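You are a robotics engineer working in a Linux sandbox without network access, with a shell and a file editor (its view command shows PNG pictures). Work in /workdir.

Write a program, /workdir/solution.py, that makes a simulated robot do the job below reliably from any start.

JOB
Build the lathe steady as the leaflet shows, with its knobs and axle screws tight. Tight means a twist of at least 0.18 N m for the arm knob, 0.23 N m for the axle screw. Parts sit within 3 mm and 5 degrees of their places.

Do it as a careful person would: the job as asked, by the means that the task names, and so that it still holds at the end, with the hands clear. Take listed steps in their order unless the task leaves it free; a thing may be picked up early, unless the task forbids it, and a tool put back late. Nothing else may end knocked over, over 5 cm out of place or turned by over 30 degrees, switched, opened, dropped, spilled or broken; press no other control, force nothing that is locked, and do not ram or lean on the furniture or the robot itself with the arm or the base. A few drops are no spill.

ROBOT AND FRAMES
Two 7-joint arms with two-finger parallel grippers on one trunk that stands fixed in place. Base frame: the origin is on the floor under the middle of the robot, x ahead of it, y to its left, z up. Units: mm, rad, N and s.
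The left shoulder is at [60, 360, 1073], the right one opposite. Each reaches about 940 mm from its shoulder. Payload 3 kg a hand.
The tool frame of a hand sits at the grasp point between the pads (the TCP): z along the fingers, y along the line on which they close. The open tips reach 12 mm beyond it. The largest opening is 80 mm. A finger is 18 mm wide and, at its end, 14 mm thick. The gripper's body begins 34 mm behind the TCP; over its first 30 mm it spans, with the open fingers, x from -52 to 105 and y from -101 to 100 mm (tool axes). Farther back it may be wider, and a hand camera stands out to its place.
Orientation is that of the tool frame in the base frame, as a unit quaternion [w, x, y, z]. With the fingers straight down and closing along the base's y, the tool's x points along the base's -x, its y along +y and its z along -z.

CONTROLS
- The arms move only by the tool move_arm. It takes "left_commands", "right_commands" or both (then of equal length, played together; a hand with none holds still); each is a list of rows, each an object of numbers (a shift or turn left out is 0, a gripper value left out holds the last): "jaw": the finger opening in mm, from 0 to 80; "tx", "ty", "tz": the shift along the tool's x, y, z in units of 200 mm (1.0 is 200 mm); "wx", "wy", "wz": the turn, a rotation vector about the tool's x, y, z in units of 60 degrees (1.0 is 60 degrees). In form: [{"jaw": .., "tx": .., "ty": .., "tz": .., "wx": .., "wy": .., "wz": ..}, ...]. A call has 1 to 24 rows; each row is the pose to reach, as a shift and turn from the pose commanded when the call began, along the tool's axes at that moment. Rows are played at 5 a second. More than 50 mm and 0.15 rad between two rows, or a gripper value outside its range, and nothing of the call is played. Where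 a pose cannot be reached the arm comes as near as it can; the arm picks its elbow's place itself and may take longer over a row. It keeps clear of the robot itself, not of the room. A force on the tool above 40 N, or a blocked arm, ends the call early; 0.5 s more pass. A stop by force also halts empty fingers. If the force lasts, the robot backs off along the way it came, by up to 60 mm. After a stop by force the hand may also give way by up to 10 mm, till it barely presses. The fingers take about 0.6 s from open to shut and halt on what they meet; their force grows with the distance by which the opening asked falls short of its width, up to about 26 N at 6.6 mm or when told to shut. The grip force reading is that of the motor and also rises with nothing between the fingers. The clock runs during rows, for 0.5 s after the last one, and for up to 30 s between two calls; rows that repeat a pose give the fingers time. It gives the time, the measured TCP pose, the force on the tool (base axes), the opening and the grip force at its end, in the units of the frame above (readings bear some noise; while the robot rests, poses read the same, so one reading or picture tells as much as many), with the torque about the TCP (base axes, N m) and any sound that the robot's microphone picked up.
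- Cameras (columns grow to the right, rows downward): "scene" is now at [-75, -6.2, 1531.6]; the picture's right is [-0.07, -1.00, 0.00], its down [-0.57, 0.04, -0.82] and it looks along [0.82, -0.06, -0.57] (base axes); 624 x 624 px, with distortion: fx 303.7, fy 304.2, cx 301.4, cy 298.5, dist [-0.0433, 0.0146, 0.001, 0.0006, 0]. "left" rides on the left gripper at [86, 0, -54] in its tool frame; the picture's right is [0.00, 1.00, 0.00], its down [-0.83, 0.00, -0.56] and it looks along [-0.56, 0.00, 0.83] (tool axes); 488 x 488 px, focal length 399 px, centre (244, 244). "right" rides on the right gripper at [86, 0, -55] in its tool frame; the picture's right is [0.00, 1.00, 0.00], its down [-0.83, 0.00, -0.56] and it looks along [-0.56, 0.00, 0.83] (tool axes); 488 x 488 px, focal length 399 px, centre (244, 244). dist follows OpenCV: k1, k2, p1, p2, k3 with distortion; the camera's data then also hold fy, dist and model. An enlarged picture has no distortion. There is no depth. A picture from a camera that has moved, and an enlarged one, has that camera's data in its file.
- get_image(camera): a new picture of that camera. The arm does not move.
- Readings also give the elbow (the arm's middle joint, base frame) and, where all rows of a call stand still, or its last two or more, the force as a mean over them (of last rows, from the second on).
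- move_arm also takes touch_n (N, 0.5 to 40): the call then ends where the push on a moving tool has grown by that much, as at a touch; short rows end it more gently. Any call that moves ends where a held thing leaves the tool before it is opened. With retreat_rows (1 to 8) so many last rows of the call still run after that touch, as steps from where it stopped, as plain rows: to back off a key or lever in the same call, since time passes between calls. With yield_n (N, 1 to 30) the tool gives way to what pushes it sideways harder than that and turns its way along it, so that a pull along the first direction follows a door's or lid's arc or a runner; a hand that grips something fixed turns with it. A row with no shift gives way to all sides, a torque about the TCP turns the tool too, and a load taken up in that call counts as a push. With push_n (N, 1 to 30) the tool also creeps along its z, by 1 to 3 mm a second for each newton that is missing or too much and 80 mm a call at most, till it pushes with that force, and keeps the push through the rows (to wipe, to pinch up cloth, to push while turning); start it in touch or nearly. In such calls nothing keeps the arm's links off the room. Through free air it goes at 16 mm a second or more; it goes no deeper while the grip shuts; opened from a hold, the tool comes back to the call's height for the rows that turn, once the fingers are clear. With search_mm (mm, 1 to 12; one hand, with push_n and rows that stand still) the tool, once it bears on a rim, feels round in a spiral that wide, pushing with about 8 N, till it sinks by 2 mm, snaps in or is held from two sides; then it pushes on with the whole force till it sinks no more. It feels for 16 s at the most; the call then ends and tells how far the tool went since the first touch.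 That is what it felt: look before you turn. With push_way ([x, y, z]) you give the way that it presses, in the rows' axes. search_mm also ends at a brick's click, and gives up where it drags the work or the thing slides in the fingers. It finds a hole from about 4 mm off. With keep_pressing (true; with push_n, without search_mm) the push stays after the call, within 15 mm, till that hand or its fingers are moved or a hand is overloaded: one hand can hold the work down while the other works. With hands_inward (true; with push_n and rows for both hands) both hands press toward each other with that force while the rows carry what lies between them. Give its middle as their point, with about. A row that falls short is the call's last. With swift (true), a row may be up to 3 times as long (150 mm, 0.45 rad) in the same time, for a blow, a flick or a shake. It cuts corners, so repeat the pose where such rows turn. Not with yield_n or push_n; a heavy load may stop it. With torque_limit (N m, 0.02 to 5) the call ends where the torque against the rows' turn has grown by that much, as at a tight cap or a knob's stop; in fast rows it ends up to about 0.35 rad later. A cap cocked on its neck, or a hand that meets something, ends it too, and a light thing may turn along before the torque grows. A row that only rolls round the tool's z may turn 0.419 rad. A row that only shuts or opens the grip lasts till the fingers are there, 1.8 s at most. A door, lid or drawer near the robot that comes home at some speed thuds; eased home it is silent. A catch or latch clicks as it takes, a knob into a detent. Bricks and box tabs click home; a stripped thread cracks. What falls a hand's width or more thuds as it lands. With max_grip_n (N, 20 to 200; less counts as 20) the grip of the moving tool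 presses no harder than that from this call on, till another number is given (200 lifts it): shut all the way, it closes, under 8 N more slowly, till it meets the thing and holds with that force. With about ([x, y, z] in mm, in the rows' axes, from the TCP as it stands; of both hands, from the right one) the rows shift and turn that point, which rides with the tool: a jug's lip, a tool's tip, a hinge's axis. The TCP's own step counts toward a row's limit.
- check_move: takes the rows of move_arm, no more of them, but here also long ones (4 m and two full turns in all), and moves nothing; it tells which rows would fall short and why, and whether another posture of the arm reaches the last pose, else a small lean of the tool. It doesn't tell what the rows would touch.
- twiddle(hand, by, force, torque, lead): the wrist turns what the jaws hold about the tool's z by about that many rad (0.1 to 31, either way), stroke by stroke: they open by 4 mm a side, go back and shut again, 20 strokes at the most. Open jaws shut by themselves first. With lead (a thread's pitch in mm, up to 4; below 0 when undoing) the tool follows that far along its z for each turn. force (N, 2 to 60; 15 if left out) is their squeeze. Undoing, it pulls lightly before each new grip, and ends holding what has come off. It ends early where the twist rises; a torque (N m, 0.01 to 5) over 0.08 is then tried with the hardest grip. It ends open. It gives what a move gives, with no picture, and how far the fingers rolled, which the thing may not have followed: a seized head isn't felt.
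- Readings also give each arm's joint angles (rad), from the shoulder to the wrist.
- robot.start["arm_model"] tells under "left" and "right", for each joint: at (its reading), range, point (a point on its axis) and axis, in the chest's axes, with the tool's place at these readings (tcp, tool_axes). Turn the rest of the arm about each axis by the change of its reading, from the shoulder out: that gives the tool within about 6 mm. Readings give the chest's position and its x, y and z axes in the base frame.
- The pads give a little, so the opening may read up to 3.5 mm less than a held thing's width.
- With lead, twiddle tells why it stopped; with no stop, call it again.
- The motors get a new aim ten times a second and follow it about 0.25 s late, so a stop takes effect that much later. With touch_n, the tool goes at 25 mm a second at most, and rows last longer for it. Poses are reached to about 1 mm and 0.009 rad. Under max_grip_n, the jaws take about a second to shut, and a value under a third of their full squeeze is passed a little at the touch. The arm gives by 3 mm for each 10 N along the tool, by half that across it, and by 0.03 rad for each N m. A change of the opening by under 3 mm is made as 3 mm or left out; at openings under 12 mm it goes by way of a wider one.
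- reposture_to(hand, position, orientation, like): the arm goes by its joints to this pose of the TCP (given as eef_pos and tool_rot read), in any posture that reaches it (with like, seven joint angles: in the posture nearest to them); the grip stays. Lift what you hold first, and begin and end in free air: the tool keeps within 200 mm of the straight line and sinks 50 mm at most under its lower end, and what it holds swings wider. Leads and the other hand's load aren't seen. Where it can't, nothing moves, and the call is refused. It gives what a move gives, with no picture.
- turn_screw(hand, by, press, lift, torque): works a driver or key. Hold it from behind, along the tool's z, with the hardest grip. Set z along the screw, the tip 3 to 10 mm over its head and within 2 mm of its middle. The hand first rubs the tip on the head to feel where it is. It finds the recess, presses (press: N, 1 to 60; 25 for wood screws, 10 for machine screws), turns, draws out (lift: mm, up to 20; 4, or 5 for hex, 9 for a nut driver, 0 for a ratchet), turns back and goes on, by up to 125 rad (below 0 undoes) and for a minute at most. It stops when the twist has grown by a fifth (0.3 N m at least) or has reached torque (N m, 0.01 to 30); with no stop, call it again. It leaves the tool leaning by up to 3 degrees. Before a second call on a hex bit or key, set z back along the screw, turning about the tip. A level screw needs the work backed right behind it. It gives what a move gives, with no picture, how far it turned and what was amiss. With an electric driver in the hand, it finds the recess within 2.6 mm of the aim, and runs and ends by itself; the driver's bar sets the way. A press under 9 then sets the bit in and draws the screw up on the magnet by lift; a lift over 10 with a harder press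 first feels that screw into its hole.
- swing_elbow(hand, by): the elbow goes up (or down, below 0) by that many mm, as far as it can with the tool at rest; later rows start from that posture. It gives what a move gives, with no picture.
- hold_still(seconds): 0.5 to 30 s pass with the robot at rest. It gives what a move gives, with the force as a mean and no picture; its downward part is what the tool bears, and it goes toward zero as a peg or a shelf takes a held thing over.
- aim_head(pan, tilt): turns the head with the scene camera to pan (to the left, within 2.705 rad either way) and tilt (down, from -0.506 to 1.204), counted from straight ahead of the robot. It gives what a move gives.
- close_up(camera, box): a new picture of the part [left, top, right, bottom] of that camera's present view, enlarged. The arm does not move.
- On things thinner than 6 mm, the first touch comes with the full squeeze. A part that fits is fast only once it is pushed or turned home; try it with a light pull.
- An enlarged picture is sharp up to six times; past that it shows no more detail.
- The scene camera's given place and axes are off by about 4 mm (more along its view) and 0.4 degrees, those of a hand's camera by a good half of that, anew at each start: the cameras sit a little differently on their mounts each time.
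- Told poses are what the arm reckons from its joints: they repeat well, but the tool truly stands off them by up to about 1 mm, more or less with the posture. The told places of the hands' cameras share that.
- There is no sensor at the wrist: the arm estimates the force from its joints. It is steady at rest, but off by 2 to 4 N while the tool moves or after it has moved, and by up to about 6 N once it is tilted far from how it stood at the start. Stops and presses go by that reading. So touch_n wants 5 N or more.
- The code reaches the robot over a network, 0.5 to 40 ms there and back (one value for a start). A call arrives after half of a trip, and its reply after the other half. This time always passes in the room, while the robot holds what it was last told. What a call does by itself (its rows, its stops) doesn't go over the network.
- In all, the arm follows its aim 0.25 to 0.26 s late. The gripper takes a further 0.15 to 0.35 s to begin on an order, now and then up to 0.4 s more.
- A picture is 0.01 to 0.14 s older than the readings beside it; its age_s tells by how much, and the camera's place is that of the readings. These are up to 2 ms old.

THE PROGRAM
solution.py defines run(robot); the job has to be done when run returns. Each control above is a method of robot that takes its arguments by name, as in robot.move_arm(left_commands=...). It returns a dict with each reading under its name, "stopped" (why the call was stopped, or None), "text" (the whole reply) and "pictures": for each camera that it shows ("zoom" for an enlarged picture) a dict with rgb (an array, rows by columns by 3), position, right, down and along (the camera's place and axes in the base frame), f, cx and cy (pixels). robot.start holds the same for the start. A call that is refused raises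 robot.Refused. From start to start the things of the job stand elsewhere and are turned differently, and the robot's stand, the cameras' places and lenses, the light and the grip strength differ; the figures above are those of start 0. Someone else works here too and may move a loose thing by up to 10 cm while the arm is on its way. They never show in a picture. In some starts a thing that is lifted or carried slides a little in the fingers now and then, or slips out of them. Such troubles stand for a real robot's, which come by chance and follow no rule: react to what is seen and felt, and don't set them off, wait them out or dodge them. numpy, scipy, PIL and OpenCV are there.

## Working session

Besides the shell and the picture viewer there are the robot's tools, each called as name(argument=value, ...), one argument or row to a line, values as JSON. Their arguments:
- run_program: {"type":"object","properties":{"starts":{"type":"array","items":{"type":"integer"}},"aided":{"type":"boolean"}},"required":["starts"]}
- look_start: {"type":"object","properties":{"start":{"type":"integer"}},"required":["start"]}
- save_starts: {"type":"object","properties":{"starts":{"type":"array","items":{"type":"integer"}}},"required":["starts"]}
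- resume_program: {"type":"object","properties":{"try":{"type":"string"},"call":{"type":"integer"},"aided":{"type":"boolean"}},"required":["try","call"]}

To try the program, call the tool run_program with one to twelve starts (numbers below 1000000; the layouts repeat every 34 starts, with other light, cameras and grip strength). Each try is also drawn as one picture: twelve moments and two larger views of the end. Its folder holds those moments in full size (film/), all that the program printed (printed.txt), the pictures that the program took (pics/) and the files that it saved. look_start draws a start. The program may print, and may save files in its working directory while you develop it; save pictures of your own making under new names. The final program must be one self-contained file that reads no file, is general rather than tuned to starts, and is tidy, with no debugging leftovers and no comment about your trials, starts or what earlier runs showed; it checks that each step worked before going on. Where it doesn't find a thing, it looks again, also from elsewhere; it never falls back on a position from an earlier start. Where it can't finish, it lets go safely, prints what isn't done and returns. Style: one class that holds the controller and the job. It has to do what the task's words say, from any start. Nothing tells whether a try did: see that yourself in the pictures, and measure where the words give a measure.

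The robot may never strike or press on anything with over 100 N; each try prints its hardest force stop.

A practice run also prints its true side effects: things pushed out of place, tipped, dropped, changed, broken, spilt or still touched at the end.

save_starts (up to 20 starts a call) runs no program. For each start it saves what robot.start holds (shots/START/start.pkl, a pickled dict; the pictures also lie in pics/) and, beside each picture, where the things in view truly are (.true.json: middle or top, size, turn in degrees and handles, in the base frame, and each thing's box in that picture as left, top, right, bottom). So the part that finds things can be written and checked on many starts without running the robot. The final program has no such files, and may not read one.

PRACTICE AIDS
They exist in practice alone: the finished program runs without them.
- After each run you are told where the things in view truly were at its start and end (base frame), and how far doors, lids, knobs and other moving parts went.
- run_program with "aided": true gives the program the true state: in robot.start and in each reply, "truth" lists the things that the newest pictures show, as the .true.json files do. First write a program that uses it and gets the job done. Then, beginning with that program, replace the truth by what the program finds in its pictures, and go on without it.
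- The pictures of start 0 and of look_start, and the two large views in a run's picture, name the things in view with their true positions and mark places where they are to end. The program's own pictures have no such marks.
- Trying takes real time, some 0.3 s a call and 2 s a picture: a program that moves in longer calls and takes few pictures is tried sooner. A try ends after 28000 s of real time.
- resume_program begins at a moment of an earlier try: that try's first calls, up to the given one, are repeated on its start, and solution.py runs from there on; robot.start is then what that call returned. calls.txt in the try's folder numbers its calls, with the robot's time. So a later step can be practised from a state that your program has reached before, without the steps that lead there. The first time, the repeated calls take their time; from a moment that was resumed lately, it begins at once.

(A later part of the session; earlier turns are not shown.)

```bash
cd /workdir; sed -n 420,840p src/g_ctrl.py
```

```text
            return None

        def rank(middles):
            spans = [np.min([np.hypot(*(middles - SHOULDERS[hand])[:, :2].T) for hand in group], 0) for group in (picks, hands)]
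            return (sum(np.where(span < reach, (np.maximum(span - 620, 0) / 180) ** 2, np.inf) for span in spans)
                    + np.linalg.norm(middles - centre_of(thing), axis=1) / 400
                    + 2.0 * (apply(inverse(self.board), middles)[:, 0] < -150))

        rests = resting_places(thing.kind, tilt, self.board, build_up(heights, keep_out), rank)
        ample = margins(widen(heights, 2))
        plan = plan_setting_down(thing.kind, picks, rests, room, self.bias, lambda rest: sequel(Bag(kind=thing.kind, pose=rest), ample))
        return plan and Bag(**vars(plan), thing=thing, index=None)

    def plan_clearing(self, thing, keep_out):
        """A plan that takes a thing out of some solids."""
        plans = (self.plan_detour(thing, tilt, lambda *_: 0.0, keep_out=keep_out) for tilt in REST_TILTS[thing.kind])
        return next(filter(None, plans), None)

    def plans_to_free(self, thing):
        """Plans that make a thing easier to take: its neighbours are moved away, or it is pushed out of its corner."""
        def distance(other):
            return np.linalg.norm(centre_of(other) - centre_of(thing))

        room, choices = margins(self.heights(thing)), grips(thing.kind)
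        neighbours = sorted((other for other in self.loose if 0 < distance(other) < 130), key=distance)
        clearings = (self.plan_clearing(other, [cylinder(130, 0, 2000, centre_of(thing)[:2])]) for other in neighbours)
        if self.pick_cost(thing, choices, margins(self.heights(*self.loose))) < self.pick_cost(thing, choices, room):
            yield from clearings
        push = plan_push(thing, room, self.bias, lambda frame: self.pick_cost(Bag(kind=thing.kind, pose=frame), choices, room))
        yield push and Bag(thing=thing, push=push, index=None)
        yield from clearings

    def plans(self, kind):
        """Moves toward mounting a part, the most direct first: to its seat `index` or, with none, to a better place."""
        things, room = [thing for thing in self.loose if thing.kind == kind], margins(self.heights())
        goals = {index: {hand: stances(hand, twins(kind, self.ring @ seat_of(kind, index, self.fitted)), grips(kind, True),
                                       room, None, self.bias) for hand in HANDS}
                 for index in range(COUNTS[kind]) if (kind, index) not in self.fitted}
        hands = [hand for hand in HANDS if any(goal[hand] for goal in goals.values())]
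        if not hands:
            raise RuntimeError(f"the seat of the {kind} is out of reach")
        options, rooms = {index: [] for index in goals}, [margins(self.heights(thing)) for thing in things]
        for (thing, room), (index, goal) in product(zip(things, rooms), goals.items()):
            plan = self.plan_direct(thing, [goal], room)
            options[index] += [Bag(**vars(plan), thing=thing, index=index)] if plan else []
        yield cheapest(min(filter(None, options.values()), key=len, default=[]))

        def mounting(thing, room):
            return getattr(self.plan_direct(thing, goals.values(), room), "cost", np.inf)

        def handing_over(thing, room):
            return self.pick_cost(thing, grips(kind), room, hands)

        def standing_up(thing, room):
            return self.pick_cost(thing, [grip for grip in grips(kind) if grip.across and -64 < grip.family[0] <= 0], room, hands)

        yield cheapest(filter(None, [self.plan_detour(thing, REST_TILTS[kind][0], mounting, hands) for thing in things]))
        for thing, room in zip(things, rooms):
            if handing_over(thing, room) == np.inf:
                yield self.plan_detour(thing, REST_TILTS[kind][0], handing_over, hands, 900)
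            if kind in ("axle", "knob"):
                yield self.plan_detour(thing, 99 if kind == "axle" else 90, standing_up, hands)
        for thing in things:
            yield from self.plans_to_free(thing)

    def plan(self, kind):
        plan = next(filter(None, self.plans(kind)), None)
        if not plan:
            raise RuntimeError(f"no {kind} can be taken as it lies")
        return plan

    # ------------------------------------------------------------ mounting

    def add(self, kind):
        """Mounts one more part of a kind."""
        for _ in range(10):
            self.place_ring()
            self.search_for(kind)
            plan = self.plan(kind)
            if plan.index is None:
                self.shift(plan)
            elif self.pick(plan.thing, plan.pick):
                self.mount(plan.index, plan.put)
                return
        raise RuntimeError(f"no {kind} could be brought to its seat")

    def mount(self, index, stance):
        """Puts the held part on its seat, lets go and checks it."""
        held, self.attempt = self.held, stance.tool
        hand, kind, rise = held.hand, held.kind, max(stance.grip.rise, THREAD_START.get(held.kind, 0.0))
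        hover = shifted(stance.tool, UP * (HOLDS[kind].entry - stance.grip.rise + 35))
        if kind in BARS:  # a bar hides its own seat, which is therefore seen from one side
            hover = min((hover @ pose([0, side, 0]) for side in (55, -55)), key=lambda tool: posture(hand, tool)[0])
        for _ in range(3):
            self.travel(hand, hover)
            self.see_held()
            seat = self.seat_in(self.see_ring(hand), kind, index) @ seat_of(kind, index, self.fitted)
            frame = nearest_twin(kind, seat, stance.tool @ held.part)
            if self.insert(hand, shifted(frame, UP * rise) @ inverse(held.part), HOLDS[kind].entry - rise, kind):
                break
            self.withdraw(hand, hover[2, 3] - self.tool(hand)[2, 3])
        else:
            raise RuntimeError(f"the {kind} would not go on its seat")
        if kind == "knob":
            self.stroke(hand, push_n=5)
        self.forget(held.thing)
        seat = shifted(seat_of(kind, index, self.fitted), UP * THREAD_START.get(kind, 0.0))
        self.fitted[kind, index] = nearest_twin(kind, seat, inverse(self.ring) @ self.tool(hand) @ held.part)
        self.unchecked = hand, kind, index
        self.release(stance.opening)
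        self.confirm(*self.unchecked)

    def insert(self, hand, target, depth, kind):
        """Lowers the held part through the last `depth` mm of its way, feeling for the opening. Gives whether it is home."""
        stages = ((depth + 14, 12), (depth + 3, 4), (-0.5, 1.5))
        if kind == "screw":
            sideways = heading(bearing(target[:3, 2]))
            for offset in (0, 2, -2, 4, -4):
                if self.lower(hand, shifted(target, sideways * offset), 6.0, stages[offset != 0:]) < depth - 4:
                    return True
                self.glide(hand, shifted(self.tool(hand), UP * 10), 5)
            return False
        height, push = self.lower(hand, target, 8.0, stages), 15 if kind == "foot" else 8
        if max(2.2, depth - 3) < height < depth + 3:
            self.move(hand, [{}] * 3, push_n=push, search_mm=3)
        elif 1.2 < height < depth - 3:
            self.move(hand, [{"wz": angle / 60} for angle in (1, 2, 2, 0, -2, -2, 0, 0, 0)], push_n=push)
        return (self.tool(hand) - target)[2, 3] < 2.2

    def confirm(self, hand, kind, index):
        """Looks, if need be from several sides, whether a part sits on its seat."""
        above = apply(self.ring @ self.fitted[kind, index], UP * (MODELS[kind].height + 60))
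        there = np.linalg.norm(self.tool(hand)[:3, 3] - above) < 70 and self.see_seated(hand, kind, index)
        for yaw in deg([45, -45, 120, -120]):
            if not there:
                self.travel(hand, tool_pose(above, bearing(above - SHOULDERS[hand]) + yaw), 70)
                there = self.see_seated(hand, kind, index)
        self.unchecked = None
        if not there:
            del self.fitted[kind, index]
            self.tight.discard((kind, index))
            raise RuntimeError(f"the {kind} does not sit on its seat")

    def grip_seated(self, kind, index, choices):
        """Closes a hand on a part that sits on the ring. Gives the stance."""
        thing = Bag(kind=kind, pose=self.ring @ self.fitted[kind, index])
        others = [other for other in self.steady() if not np.array_equal(other.pose, thing.pose)]
        room = margins(build_up(self.bench, solids_of(others + self.loose)))
        stance = cheapest(pick for picks in self.picks(thing, choices, room).values() for pick in picks.values())
        if not stance:
            raise RuntimeError(f"the {kind} on the ring is out of reach")
        self.travel(stance.hand, shifted(stance.tool, UP * HOVER), stance.opening)
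        self.confirm(stance.hand, kind, index)
        frame = nearest_twin(kind, self.ring @ self.fitted[kind, index], stance.tool @ stance.grip.part)
        if np.linalg.norm((self.tool(stance.hand) - stance.tool)[:3, :3]) > 0.1:
            self.travel(stance.hand, shifted(stance.tool, UP * HOVER), stance.opening)
        self.seize(thing, stance, frame @ stance.grip.tool)
        self.held = None
        return stance

    def slot_offset(self, index):
        """How far an arm stands along its slot from where it belongs."""
        return (inverse(seat_of("arm", index, self.fitted)) @ self.fitted["arm", index])[0, 3]

    def centre_arm(self, index):
        """Slides an arm along its slot till the stud is in the middle."""
        stance = self.grip_seated("arm", index, grips("arm", True))
        way = -self.slot_offset(index) * (self.ring @ self.fitted["arm", index])[:3, 0]
        self.lower(stance.hand, shifted(self.tool(stance.hand), way), 8.0, ((2, 1), (0, 0.7)))
        self.fitted["arm", index] = seat_of("arm", index, self.fitted)
        self.set_jaw(stance.hand, stance.opening)
        self.withdraw(stance.hand)
        self.confirm(stance.hand, "arm", index)

    # ------------------------------------------------------------ tightening

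    def stroke(self, hand, step=0.4, **options):
        """Turns the held knob clockwise for as far as the wrist goes. Gives the reason if it was stopped."""
        angle = max(0.05, SIDES[hand] * (self.roll(hand) - ROLL_MIDDLE) + STROKE / 2)
        turns = np.linspace(0, angle, min(24, int(np.ceil(angle / step))) + 1)[1:]
        rows = [{"wz": float(a / deg(60)), "tz": float(PITCH * a / (2 * np.pi) / 200)} for a in turns]
        return self.move(hand, rows, **options)

    def tighten_knob(self, index):
        """Runs a knob down in long strokes till the twist rises, then has it drawn tight."""
        seat = seat_of("knob", index, self.fitted)
        stance = self.grip_seated("knob", index, grips("knob", True)[:1])
        hand, rise, tight = stance.hand, (self.fitted["knob", index] - seat)[2, 3], False
        spot = apply(self.ring @ seat, stance.grip.tool[:3, 3])
        try:
            for _ in range(16):
                before = self.roll(hand)
                stopped = self.stroke(hand, 0.4 if rise > 2 else 0.25, torque_limit=0.26 if rise > 2 else 0.18)
                rise = max(0.0, rise - PITCH * abs(self.roll(hand) - before) / (2 * np.pi))
                if stopped:
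                    reply = self.call("twiddle", hand=hand, by=0.8, torque=KNOB_TORQUE, lead=PITCH)
                    tight = "torque asked" in (reply["stopped"] or "")
                    if tight:
                        break
                self.set_jaw(hand, stance.opening)
                back = deg(60) * np.floor((ROLL_RANGE - 0.1 - SIDES[hand] * (self.roll(hand) - ROLL_MIDDLE)) / deg(60))
                yaw = attitude(self.tool(hand))[0]
                self.move(hand, [{"wz": float(-a / deg(60))} for a in np.linspace(0, back, int(back / 0.4) + 2)[1:]])
                self.glide(hand, tool_pose(spot + UP * rise, yaw + back))
                self.set_jaw(hand, 0)
        finally:
            self.fitted["knob", index] = shifted(seat, UP * rise * (not tight))
            self.set_jaw(hand, stance.opening)
            self.withdraw(hand)
        if not tight:
            raise RuntimeError("the knob did not draw tight")
        self.tight.add(("knob", index))
        self.confirm(hand, "knob", index)
        if (self.fitted["knob", index] - seat)[2, 3] > 2.5:
            self.tight.remove(("knob", index))
            raise RuntimeError("the knob is not down on its washer")

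    def take_key(self):
        """Draws the key out of its block, with the fingers along its shaft."""
        hand, room = "right", margins(self.heights(self.key))
        for look in (True, False):
            frame = self.key.pose
            outward = frame[:3, 1] * np.sign(frame[0, 1])
            frames = [turned(frame, np.cross(outward, UP) * lean, apply(frame, UP * KEY_GRIP)) for lean in deg(np.arange(0, 5.1, 0.5))]
            grip = key_grip(frame)
            tool = next((tool for tool in frames @ grip.tool if posture(hand, tool)[0] < 708), frames[-1] @ grip.tool)
            if look:
                self.travel(hand, shifted(tool, -tool[:3, 2] * HOVER), 45)
                found = fit_key([self.look(hand)], self.board, frame)
                if found.match < 0.3:
                    raise RuntimeError("the key is not in its block")
                self.key.pose = found.pose
        self.seize(self.key, Bag(hand=hand, grip=grip, opening=45), tool, -tool[:3, 2])
        if self.withdraw(hand, 62, -tool[:3, 2]):
            raise RuntimeError("the key did not come out")

    def tighten_screw(self, index):
        """Drives a screw home with the key."""
        if self.held is None:
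            self.take_key()
        hand = self.held.hand
        for _ in range(7):
            head = apply(self.ring @ self.fitted["screw", index], UP * MODELS["screw"].height)
            yaw = bearing(head - SHOULDERS[hand]) + deg(45)
            self.travel(hand, tool_pose(head + UP * (KEY_GRIP + 35), yaw))
            self.see_held()
            ring = self.seat_in(self.see_ring(hand), "screw", index)
            head = apply(ring @ self.fitted["screw", index], UP * MODELS["screw"].height)
            tool = tool_pose(head, yaw)
            tool = shifted(tool, head - apply(tool, self.held.part[:3, 3]))
            if self.lower(hand, shifted(tool, UP * 6), 6.0, ((14, 8), (0, 3))) > 3:
                raise RuntimeError("the key was stopped above the screw")
            reply = self.call("turn_screw", hand=hand, by=60.0, press=10.0, lift=5.0, torque=SCREW_TORQUE)
            self.withdraw(hand, 30)
            seat = seat_of("screw", index, self.fitted)
            rise = max(0.0, (self.fitted["screw", index] - seat)[2, 3] - PITCH * reply.get("turned", 0) / (2 * np.pi))
            self.fitted["screw", index] = shifted(seat, UP * rise)
            if "twist" in (reply["stopped"] or ""):
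                self.tight.add(("screw", index))
                return
        raise RuntimeError("the screw did not draw tight")

    def return_key(self):
        """Puts the key back into its block as it stood."""
        held = self.held
        hand, up = held.hand, -held.origin.tool[:3, 2]
        for _ in range(3):
            self.travel(hand, shifted(held.origin.tool, up * 75))
            self.see_held()
            board = fit([self.look(hand)], MODELS["board"].layers[2:], self.board, [1, 1, 0, 0, 0, 0], 2).pose
            mouth = apply(board, KEY_BLOCK)
            tool = shifted(held.origin.tool, mouth - apply(held.origin.tool, held.part[:3, 3]) - up * 41)
            height = self.lower(hand, tool, 7.0, ((55, 10), (44, 4), (34, 1.5), (0, 3)), up)
            if 38 < height < 45:
                self.move(hand, [{}] * 3, push_n=8, search_mm=3)
                height = (self.tool(hand) - tool)[:3, 3] @ up
            if height < 8:
                self.release(45, up)
                return
            self.withdraw(hand, 62 - min(height, 45), up)
        raise RuntimeError("the key would not go into its block")

    # ------------------------------------------------------------ the job

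    def place_ring(self):
        """Slides the ring a little, if that is needed to bring all its seats within reach."""
        for _ in range(10):
            if ring_cost(self.ring, 798) < 99:
                return
            fixed = build_up(self.bench, solids_of([self.key]))
            choices, places = [], ring_places(self.ring, self.home, self.board)
            for cost, goal in places[:80]:
                lane = [placed(blend(self.ring, goal, share), solid) for share in (0, 0.33, 0.67, 1) for solid in RING_LANE]
                mask = build_up(np.zeros(MAP_SIZE, np.float32), lane)
                if fixed[mask > 0].max() < self.board[2, 3] + 1:
                    blockers = [thing for thing in self.loose if height_at(mask, apply(thing.pose, MODELS[thing.kind].skin)).any()]
                    choices.append(Bag(cost=cost + 0.7 * len(blockers), goal=goal, lane=lane, blockers=blockers))
            choice = cheapest(choices)
            if not choice:
                raise RuntimeError("the ring has no room to move")
            if choice.blockers:
                plan = self.plan_clearing(choice.blockers[0], choice.lane)
                if not plan:
                    raise RuntimeError("a part is in the ring's way")
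                self.shift(plan)
            else:
                self.slide_ring(choice.goal)
        raise RuntimeError("the ring could not be brought within reach")

    def slide_ring(self, goal):
        others = solids_of([*self.loose, self.key])
        rooms = [margins(build_up(self.bench, others + solids_of([Bag(kind=kind, pose=ring @ frame) for (kind, _), frame in self.fitted.items()])
                                  + solids_of([Bag(kind="ring", pose=ring)])[1:])) for ring in (self.ring, goal)]
        choices = ring_grips()
        plan = cheapest(plan for hand in HANDS for plan in pairings(
            *[stances(hand, ring[None], choices, room, 0.0, self.bias) for ring, room in zip((self.ring, goal), rooms)]))
        if not plan:
            raise RuntimeError("the ring cannot be gripped")
        stance, hand, self.attempt = plan.pick, plan.pick.hand, plan.pick.tool
        self.travel(hand, shifted(stance.tool, UP * HOVER), stance.opening)
        self.see_ring(hand)
        self.seize(Bag(kind="ring"), stance, self.ring @ stance.grip.tool)
        start, self.held = self.ring, None
        stopped = self.play(hand, [blend(start, goal, share) @ stance.grip.tool for share in np.linspace(0, 1, 16)[1:]], touch_n=25)
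        self.ring = shifted(self.tool(hand) @ stance.grip.part, 0)
        self.ring = level_pose(np.r_[self.ring[:2, 3], start[2, 3]], bearing(self.ring[:3, 0]))
        self.set_jaw(hand, stance.opening)
        self.withdraw(hand)
        self.see_ring(hand)
        if stopped:
            raise RuntimeError("the ring met something")

    def regroup(self):
        """After a setback: frees the hands and looks again at the ring and at the place where it happened."""
        for hand in HANDS:
            if self.tool(hand)[2, 3] < BENCH_LEVEL + 150:
                self.withdraw(hand)
        if self.board is None:
            return
        if self.held and self.held.kind != "key":
            self.set_down(self.held.origin)
        if self.held:
            return
        stations = self.tour(self.stations_near(self.ring, self.ring if self.attempt is None else self.attempt))
        found = fit(sum(stations, []), assembly(self.fitted), self.ring, [5, 5, 0, 0, 0, 0.05], 10, slack=SLACK)
        if found.match > 0.45:
            self.ring = found.pose
        else:
            self.seek_ring()
        if self.unchecked:
            self.confirm(*self.unchecked)
        self.take_stock(stations)

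    def persist(self, step, *arguments):
        """Carries out a step, and tries again after a setback."""
        for _ in range(6):
            try:
                if self.unsure:
                    self.regroup()
                    self.unsure = False
                return step(*arguments)
            except (RuntimeError, self.robot.Refused) as setback:
                print("Setback:", setback)
                self.unsure = True
                self.flops += [] if self.attempt is None else [self.attempt]
        raise RuntimeError("too many setbacks")

    def next_step(self):
        """The first step of the leaflet that is still to do, with its arguments."""
        for kind, index in self.fitted:
            if kind == "arm" and ("washer", index) not in self.fitted and abs(self.slot_offset(index)) > 1.3:
                return self.centre_arm, index
            if kind == "knob" and (kind, index) not in self.tight:
                return self.tighten_knob, index
        for kind in ORDER:
            if sum(key[0] == kind for key in self.fitted) < COUNTS[kind]:
                return self.add, kind
        for index in range(len(STUDS)):
            if ("screw", index) not in self.tight:
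                return self.tighten_screw, index
        return (self.return_key,) if self.held else None

    def build(self):
        self.persist(self.get_bearings)
        for _ in range(60):
            if self.next_step():
                self.persist(self.advance)

    def advance(self):
        step, *arguments = self.next_step()
        step(*arguments)

    def wind_up(self):
        """Puts back what is still held and takes the hands away."""
        if self.held:
            self.persist(self.return_key if self.held.kind == "key" else self.regroup)
        for hand in HANDS:
            self.travel(hand, PARKED[hand], 80)

    def undone(self):
        wanted = [(kind, index) for kind in ORDER for index in range(COUNTS[kind])]
        return ([f"{kind} {index + 1} is not mounted" for kind, index in wanted if (kind, index) not in self.fitted]
                + [f"{kind} {index + 1} is not tight" for kind, index in self.fitted
                   if kind in THREAD_START and (kind, index) not in self.tight]
                + [f"the {self.held.kind} is not put back" for _ in [self.held] if self.held])


def run(robot):
    builder = Builder(robot)
    for stage in (builder.build, builder.wind_up):
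        try:
            stage()
        except (RuntimeError, robot.Refused) as trouble:
            print("Giving up:", trouble)
    print("Not done: " + "; ".join(builder.undone()) if builder.undone() else "The lathe steady is built.")
```

```bash
cd /workdir; cat src/a_geo.py src/b_models.py; cat devtail.py; cat lg.sh mk.sh
```

```text
"""Builds the lathe steady shown on the leaflet with a two-armed robot.

Units are mm, rad, N and s. A pose is a 4 x 4 matrix; a part's own z axis
points up when the part is mounted, and its origin lies on its lowest face.
"""
from functools import cache
from itertools import product
from types import SimpleNamespace as Bag

import cv2
import numpy as np
from scipy.optimize import least_squares
from scipy.spatial.transform import Rotation

deg = np.radians
UP = np.array([0.0, 0.0, 1.0])
HANDS = ("left", "right")


# ---------------------------------------------------------------- poses

def unit(v):
    v = np.asarray(v, float)
    return v / (np.linalg.norm(v) + 1e-12)


def units(vectors):
    return vectors / (np.linalg.norm(vectors, axis=-1, keepdims=True) + 1e-9)


def ramp(values, low, high):
    return np.clip((values - low) / (high - low), 0, 1)


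def turn(vector):
    """Rotation matrix of a rotation vector."""
    return cv2.Rodrigues(np.asarray(vector, float))[0]


def turn_vector(matrix):
    return Rotation.from_matrix(matrix).as_rotvec()


def heading(angle):
    return np.array([np.cos(angle), np.sin(angle), 0.0])


def bearing(v):
    return float(np.arctan2(v[1], v[0]))


def wrap(angle, period=2 * np.pi):
    return (angle + period / 2) % period - period / 2


def angle_between(a, b):
    return float(np.arccos(np.clip(unit(a) @ unit(b), -1, 1)))


def pose(position=(0, 0, 0), rotation=None):
    result = np.eye(4)
    result[:3, 3] = position
    if rotation is not None:
        result[:3, :3] = rotation
    return result


def level_pose(position, yaw=0.0):
    return pose(position, turn(UP * yaw))


def apply(frame, points):
    return np.asarray(points, float) @ frame[:3, :3].T + frame[:3, 3]


def inverse(frame):
    return pose(-frame[:3, :3].T @ frame[:3, 3], frame[:3, :3].T)


def shifted(frame, shift):
    return pose(frame[:3, 3] + shift, frame[:3, :3])


def turned(frame, vector, about):
    """The frame turned by a rotation vector about a point."""
    rotation = turn(vector)
    return pose(about + rotation @ (frame[:3, 3] - about), rotation @ frame[:3, :3])


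def swing(a, b):
    """Rotation vector of the shortest turn from direction a to direction b."""
    axis = np.cross(a, b)
    if np.linalg.norm(axis) < 1e-9:
        axis = np.cross(a, [0.6, 0.8, 0.1])
    return unit(axis) * angle_between(a, b)


def blend(a, b, share):
    """The pose that lies a share of the way from a to b."""
    spin = turn_vector(b[:3, :3] @ a[:3, :3].T)
    return pose(a[:3, 3] + share * (b[:3, 3] - a[:3, 3]), turn(spin * share) @ a[:3, :3])


def line(a, b, step=45.0):
    """Poses on the straight way from a to b, no more than a step and 0.135 rad apart."""
    way = inverse(a) @ b
    count = int(np.ceil(max(np.linalg.norm(way[:3, 3]) / step, np.linalg.norm(turn_vector(way[:3, :3])) / 0.135, 1)))
    return [blend(a, b, row / count) for row in range(1, count + 1)]


def tool_pose(position, yaw, lean=0.0, toward=0.0):
    """Fingers down with the camera on the side of yaw + pi, then leaned so
    that the fingers point a little toward the bearing `toward`."""
    tip = turn(np.cross(heading(toward), UP) * lean)
    return pose(position, tip @ turn(UP * yaw) @ np.diag([-1.0, 1.0, -1.0]))


# ---------------------------------------------------------------- solids

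def circle(radius, z, centre=(0, 0), corners=32):
    a = np.arange(corners) * 2 * np.pi / corners
    return np.c_[centre[0] + radius * np.cos(a), centre[1] + radius * np.sin(a), np.full(corners, float(z))]


def rectangle(length, width, z, centre=(0, 0)):
    signs = np.array([[1, 1], [-1, 1], [-1, -1], [1, -1]])
    return np.c_[signs * [length / 2, width / 2] + centre, np.full(4, float(z))]


def cylinder(radius, low, high, centre=(0, 0), chamfer=0.0, corners=32):
    rings = [(radius - chamfer, low), (radius, low + chamfer), (radius, high - chamfer), (radius - chamfer, high)]
    cloud = np.vstack([circle(r, z, centre, corners) for r, z in rings[:None if chamfer else 0] or rings[1:3]])
    return Bag(round=True, frame=pose([*centre, (low + high) / 2]), cloud=cloud, bore=0.0,
               half=np.array([radius, radius, (high - low) / 2]))


def block(length, width, low, high, centre=(0, 0), yaw=0.0):
    frame = level_pose([*centre, (low + high) / 2], yaw)
    half = np.array([length, width, high - low]) / 2
    cloud = apply(frame, np.vstack([rectangle(length, width, z) for z in (-half[2], half[2])]))
    return Bag(round=False, frame=frame, cloud=cloud, half=half)


def placed(frame, solid):
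    return Bag(**{**vars(solid), "frame": frame @ solid.frame, "cloud": apply(frame, solid.cloud)})


def shell(low, high, spacing):
    """Points on the surface of a box."""
    axes = [np.linspace(a, b, int(np.ceil((b - a) / spacing)) + 1) for a, b in zip(low, high)]
    points = np.stack(np.meshgrid(*axes), -1).reshape(-1, 3)
    return points[(np.isclose(points, low) | np.isclose(points, high)).any(1)]


def skin(solid):
    """Points on the surface of a solid."""
    points = shell(-solid.half, solid.half, max(3.0, solid.half.max() / 12))
    if solid.round:
        across = np.abs(points[:, :2]).max(1) / (np.hypot(*points[:, :2].T) + 1e-9)
        points[:, :2] *= across[:, None]
    return apply(solid.frame, points)


def layer(*solids, dark=False, marks=()):
    """Solids of one colour. Marks are the outlines of openings: (polygon, direction that it faces)."""
    return Bag(solids=solids, dark=dark, marks=marks)


# ---------------------------------------------------------------- the parts

RING_TOP, STUD_TOP, STUD_RADIUS, SLOT, HOLE = 18.0, 46.0, 104.0, 17.0, -45.0
STUDS = deg([0, 120, 240])
BOARD_TOP, KEY_BLOCK = 9.0, np.array([110.0, -290.0, 45.0])


def hollow(solid, bore):
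    return Bag(**{**vars(solid), "bore": bore})


def rounded(length, width, low, high, radius):
    cuts = np.array([[0, 1, 1], [1, 0, 1], [1, 1, 0], [0.42, 0.42, 0.42]]) * radius
    cloud = np.vstack([block(length - 2 * x, width - 2 * y, low + z, high - z).cloud for x, y, z in cuts])
    return Bag(**{**vars(block(length, width, low, high)), "cloud": cloud})


def cone(narrow, wide, low, high):
    return Bag(**{**vars(cylinder(wide, low, high)), "cloud": np.vstack([circle(narrow, low), circle(wide, high)])})


def opening(radius, z, centre=(0, 0), facing=UP):
    return circle(radius, z, centre), facing


def model(*layers, height):
    solids = [solid for part in layers for solid in part.solids]
    return Bag(layers=layers, solids=solids, height=height, middle=UP * height / 2,
               skin=np.vstack([skin(solid) for solid in solids]))


MODELS = {
    "board": model(
        layer(block(305, 795, -0.1, 0), dark=True),
        layer(block(160, 24, 0, 12, (-50, -292)), block(160, 24, 0, 28, (-50, -355)),
              marks=[opening(radius, z, (x, y)) for x in (-115, -50, 15)
                     for radius, z, y in ((5.4, 12, -292), (3.3, 28, -355))]),
        layer(block(36, 40, 0, KEY_BLOCK[2], KEY_BLOCK[:2]), marks=[opening(3.8, KEY_BLOCK[2], KEY_BLOCK[:2])]),
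        height=0),
    "ring": model(
        layer(hollow(cylinder(125, 0, RING_TOP), 66), block(60, 140, 0, RING_TOP, (-120, 0)),
              marks=[(circle(67.5, RING_TOP, corners=64), UP)]),
        layer(*[block(44, 6.5, RING_TOP, RING_TOP + 3.6, (heading(a) * 96.6 + heading(a + np.pi / 2) * side)[:2], a)
                for a in STUDS for side in (-18, 18)], dark=True),
        layer(*[cylinder(3, RING_TOP, STUD_TOP, heading(a)[:2] * STUD_RADIUS, 0.8) for a in STUDS],
              *[cylinder(4, RING_TOP, RING_TOP + 16, (-134, y), 0.9) for y in (-40, 40)]),
        height=36),
    "foot": model(
        layer(block(120, 28, 0, 30), marks=[opening(4.3, z, (x, 0), UP * np.sign(z - 1))
                                            for x in (-40, 40) for z in (0, 30)]),
        height=30),
    "arm": model(
        layer(block(118, 28, 0, 12), marks=[opening(5.3, 12, (HOLE, 0)), (rectangle(23, 6.9, 12, (SLOT, 0)), UP)]),
        height=12),
    "washer": model(
        layer(cylinder(13, 0, 9, chamfer=0.5), marks=[opening(3.4, 8.6), opening(3.4, 0.4, facing=-UP)]),
        height=9),
    "knob": model(
        layer(cylinder(7, 0, 9, chamfer=0.5)),
        layer(cylinder(12.7, 9, 22, chamfer=1),
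              *[cylinder(4.4, 9, 22, heading(a)[:2] * 11.4, 1, 16) for a in deg(np.arange(0, 360, 60))], dark=True),
        height=22),
    "axle": model(
        layer(cylinder(5, 0, 6, chamfer=0.5), cylinder(9, 6, 11, chamfer=0.6), cylinder(6, 11, 30, chamfer=0.6),
              marks=[opening(3.1, 29.2)]),
        height=30),
    "wheel": model(
        layer(cylinder(19, 0.4, 17.6, chamfer=2, corners=28),
              marks=[opening(6.25, 17.5), opening(6.25, 0.5, facing=-UP)]),
        height=18),
    "screw": model(
        layer(cylinder(2.85, 0, 35.5, chamfer=0.9), cylinder(8.9, 35.5, 36.8), cylinder(4.8, 36.8, 42, chamfer=0.4),
              dark=True),
        height=42),
    "key": model(
        layer(cylinder(2.5, 0, 76), dark=True),
        layer(cone(4.1, 7.9, 76, 92), rounded(75.5, 19.8, 92, 114, 3)),
        height=114),
}




# ======== development logging (not part of the final program)
import sys, time, traceback, pickle
LOG = open('log.txt', 'w')
np.set_printoptions(precision=2, suppress=True, linewidth=220)
DEV = Bag(depth=0, calls=0, b=None, truth={}, pics=0, t0=time.time())
def log(*a):
    t = DEV.b.state['t'] if DEV.b else 0
    print('%4d %6.1f %s' % (DEV.calls, t, ' ' * DEV.depth) + ' '.join(str(x) for x in a), file=LOG, flush=True)
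def desc(F):
    return '%s tilt%.1f>%d yaw%.1f' % (F[:3, 3].round(1), np.degrees(tilt_of(F)), np.degrees(bearing(F[:3, 2])), np.degrees(bearing(F[:3, 0])))
def tdesc(F):
    yaw, lean = attitude(F)
    return '%s yaw%d lean%d>%d' % (F[:3, 3].round(1), np.degrees(yaw), np.degrees(np.linalg.norm(lean)), np.degrees(bearing(lean)))
def short(x):
    if isinstance(x, np.ndarray) and x.shape == (4, 4): return tdesc(x) if x[2, 2] < -0.2 else desc(x)
    if isinstance(x, Bag):
        if hasattr(x, 'push'): return 'PLAN PUSH cost %.1f | %s | %s %s -> %s' % (x.push.cost, short(x.thing), x.push.hand, tdesc(x.push.tool), x.push.end[:3, 3].round())
        if hasattr(x, 'pick'): return 'PLAN idx %s cost %.1f | %s | pick %s | put %s' % (getattr(x, 'index', '?'), x.cost, short(getattr(x, 'thing', '')), short(x.pick), short(x.put))
        if hasattr(x, 'grip') and hasattr(x, 'tool'): return '%s %s g%s%s open%d' % (x.hand, tdesc(x.tool), x.grip.family, x.grip.tool[:3, 3].round(1), x.opening)
        if hasattr(x, 'pose'): return '%s %s m%.2f' % (getattr(x, 'kind', ''), desc(x.pose), getattr(x, 'merit', 0))
        return ''
    if isinstance(x, float): return '%.2f' % x
    if isinstance(x, (list, tuple)): return ''
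    return str(x) if isinstance(x, (str, int, bool, np.floating, np.bool_)) else ''
def traced(name, args=True, result=True):
    inner = getattr(Builder, name)
    def outer(self, *a, **k):
        DEV.b = self
        if args: log('>' + name, *[short(x) for x in a[:args if args is not True else None]])
        DEV.depth += 1; t = time.process_time()
        try: r = inner(self, *a, **k)
        except Exception as e:
            if not getattr(e, 'told', 0): log('!!', name, repr(e)); e.told = 1
            raise
        finally: DEV.depth -= 1
        if result and r is not None: log('<' + name, short(r), '(%.0fs)' % (time.process_time() - t) if time.process_time() - t > 3 else '')
        return r
    setattr(Builder, name, outer)
for n in 'centre_arm get_bearings slide_ring add regroup tighten_knob tighten_screw take_key return_key wind_up seek_ring calibrate'.split(): traced(n)
for n in 'pick set_down mount push'.split(): traced(n, 1 if n == 'mount' else 0)
traced('confirm', 0); traced('plan', 0); traced('plan_clearing', 0); traced('insert', 0)
_call = Builder.call
def call(self, control, **k):
    DEV.b = self
    try: r = _call(self, control, **k)
    except self.robot.Refused as e: log('REFUSED', control, e); raise
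    DEV.calls += 1
    if r.get('truth'):
        DEV.truth = r['truth']
    hand = k.get('hand') or ('left' if 'left_commands' in k else 'right')
    if r['stopped'] or control in ('twiddle', 'turn_screw', 'swing_elbow') or 'search_mm' in k or 'push_n' in k:
        extra = [l for l in r['text'].split('\n') if not l.startswith(('stopped', 'stops so', 't:', 'left_', 'right_', 'chest', 'head')) and 'joints allow' not in l and 'truth' not in l]
        log('*', control, {a: b for a, b in k.items() if 'commands' not in a and a != 'hand'}, tdesc(self.tool(hand)), 'F', r.get(hand + '_wrist_force'), 'Tz', r.get(hand + '_ft_torque', [0] * 3)[2], 'w', self.jaw(hand), str(r['stopped'])[:110], extra or '')
    return r
Builder.call = call
_lower = Builder.lower
def lower(self, hand, target, *a, **k):
    r = _lower(self, hand, target, *a, **k); e = inverse(target) @ self.tool(hand)
    log('lower', hand, 'off', (self.tool(hand) - target)[:3, 3], 'rot %.1f' % np.degrees(np.linalg.norm(turn_vector(e[:3, :3]))), 'F', self.state[hand + '_wrist_force'], 'str %d' % posture(hand, target)[0]); return r
Builder.lower = lower
_jaw = Builder.set_jaw
def set_jaw(self, hand, opening):
    _jaw(self, hand, opening)
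    if opening == 0: log('shut', self.jaw(hand))
Builder.set_jaw = set_jaw
NAMES = {'steady foot': 'foot', 'slotted arm': 'arm', 'clamp washer': 'washer', 'brass axle': 'axle', 'steady wheel': 'wheel', 'arm knob': 'knob', 'axle screw': 'screw', 'steady ring': 'ring'}
def overlay(shots, layers, F, tag, focus=None):
    s = shots[0]; im = np.ascontiguousarray(s.image.astype(np.uint8))
    for u in project(s, apply(F, outline(s, layers, F, 4, focus)[0])): im[int(u[1] + .5), int(u[0] + .5)] = (255, 0, 255)
    cv2.imwrite('f%04d_%s.jpg' % (DEV.calls, tag), im[..., ::-1], [cv2.IMWRITE_JPEG_QUALITY, 92])
_fit = fit
def fit(shots, layers, frame, *a, **k):
    r = _fit(shots, layers, frame, *a, **k); who = sys._getframe(1).f_code.co_name
    if who == '<genexpr>': who = sys._getframe(2).f_code.co_name
    if who in ('see_ring', 'see_held', 'seat_in', 'see_seated', 'regroup', 'get_bearings', 'return_key', 'fit_key'):
        if who in ('see_ring', 'see_seated'): DEV.fits.append((r, frame, shots, layers)); return r
        log('fit', who, 'd', (r.pose - frame)[:3, 3], 'r', np.degrees(turn_vector(r.pose[:3, :3] @ frame[:3, :3].T)).round(1), 'match %.2f/%d' % (r.match, r.seen))
        if len(shots) == 1 and who != 'seat_in': overlay(shots, layers, r.pose, who)
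    return r
DEV.fits = []
def summed(name):
    inner = getattr(Builder, name)
    def outer(self, *a):
        try: return inner(self, *a)
        finally:
            if DEV.fits:
                F = DEV.fits[0][1]; r, _, shots, layers = max(DEV.fits, key=lambda f: f[0].match + 9 * (name == 'see_ring' and f[0].pose is self.ring))
                log('fit', name, 'd', (r.pose - F)[:3, 3], 'r %.1f' % np.degrees(turn_vector(r.pose[:3, :3] @ F[:3, :3].T))[2], 'match %.2f/%d' % (r.match, r.seen), 'of', ' '.join('%d' % (100 * f[0].match) for f in DEV.fits) if len(DEV.fits) > 1 else '')
                overlay(shots, layers, r.pose, name); DEV.fits = []
    setattr(Builder, name, outer)
summed('see_ring'); summed('see_seated')
_examine = examine
def examine(kind, shots, frame, ground, reach):
    r = _examine(kind, shots, frame, ground, reach)
    if sys._getframe(1).f_code.co_name == 'see_loose':
        log('seen', short(r), 'd', centre_of(r) - apply(frame, MODELS[kind].middle)); overlay(shots, MODELS[kind].layers, r.pose, 'pick')
    return r
_stock = Builder.take_stock
def take_stock(self, stations):
    r = _stock(self, stations); log('stock: ring', desc(self.ring), 'key', desc(self.key.pose), 'missing', {k: self.missing(k) for k in COUNTS if self.missing(k)})
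    for k in COUNTS: log('   ', k, *['%s t%d m%.2f;' % (centre_of(t).round().astype(int), np.degrees(tilt_of(t.pose)), t.merit) for t in self.loose if t.kind == k])
    return r
Builder.take_stock = take_stock
_persist = Builder.persist
def persist(self, step, *a):
    r = _persist(self, step, *a)
    state = {k: v for k, v in vars(self).items() if k not in ('robot', 'state', 'bench')}
    state['bench'] = self.bench.astype(np.float16) if not hasattr(DEV, 'saved') or DEV.saved is not self.bench else None; DEV.saved = self.bench
    pickle.dump(state, open('state%04d.pkl' % DEV.calls, 'wb'))
    return r
Builder.persist = persist
_run = run
def run(robot):
    try: _run(robot)
    except Exception: log(traceback.format_exc()); raise
    finally:
        log('END undone', DEV.b.undone(), 'real %.0f' % (time.time() - DEV.t0), 'cpu %.0f' % time.process_time())
# lg.sh run start from to [width] [grep]
grep -v -E "^ +[0-9]+ +[0-9.]+ +(arm|foot|wheel|axle|screw|knob|washer)( \[|$)" runs/$1_start$2/log.txt | awk -v a=$3 -v b=$4 '$1>=a && $1<=b' | grep -E "${6:-.}" | sed -e 's/; the commanded pose[^[]*//; s/the force on the tool changed by as much as was asked/TOUCH/; s/stopped in row/row/; s/ (left hand)//; s/ (right hand)//; s/move_arm //; s/  */ /g' | cut -c1-${5:-230}
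cat src/[a-g]_*.py devtail.py $1 > solution.py
```

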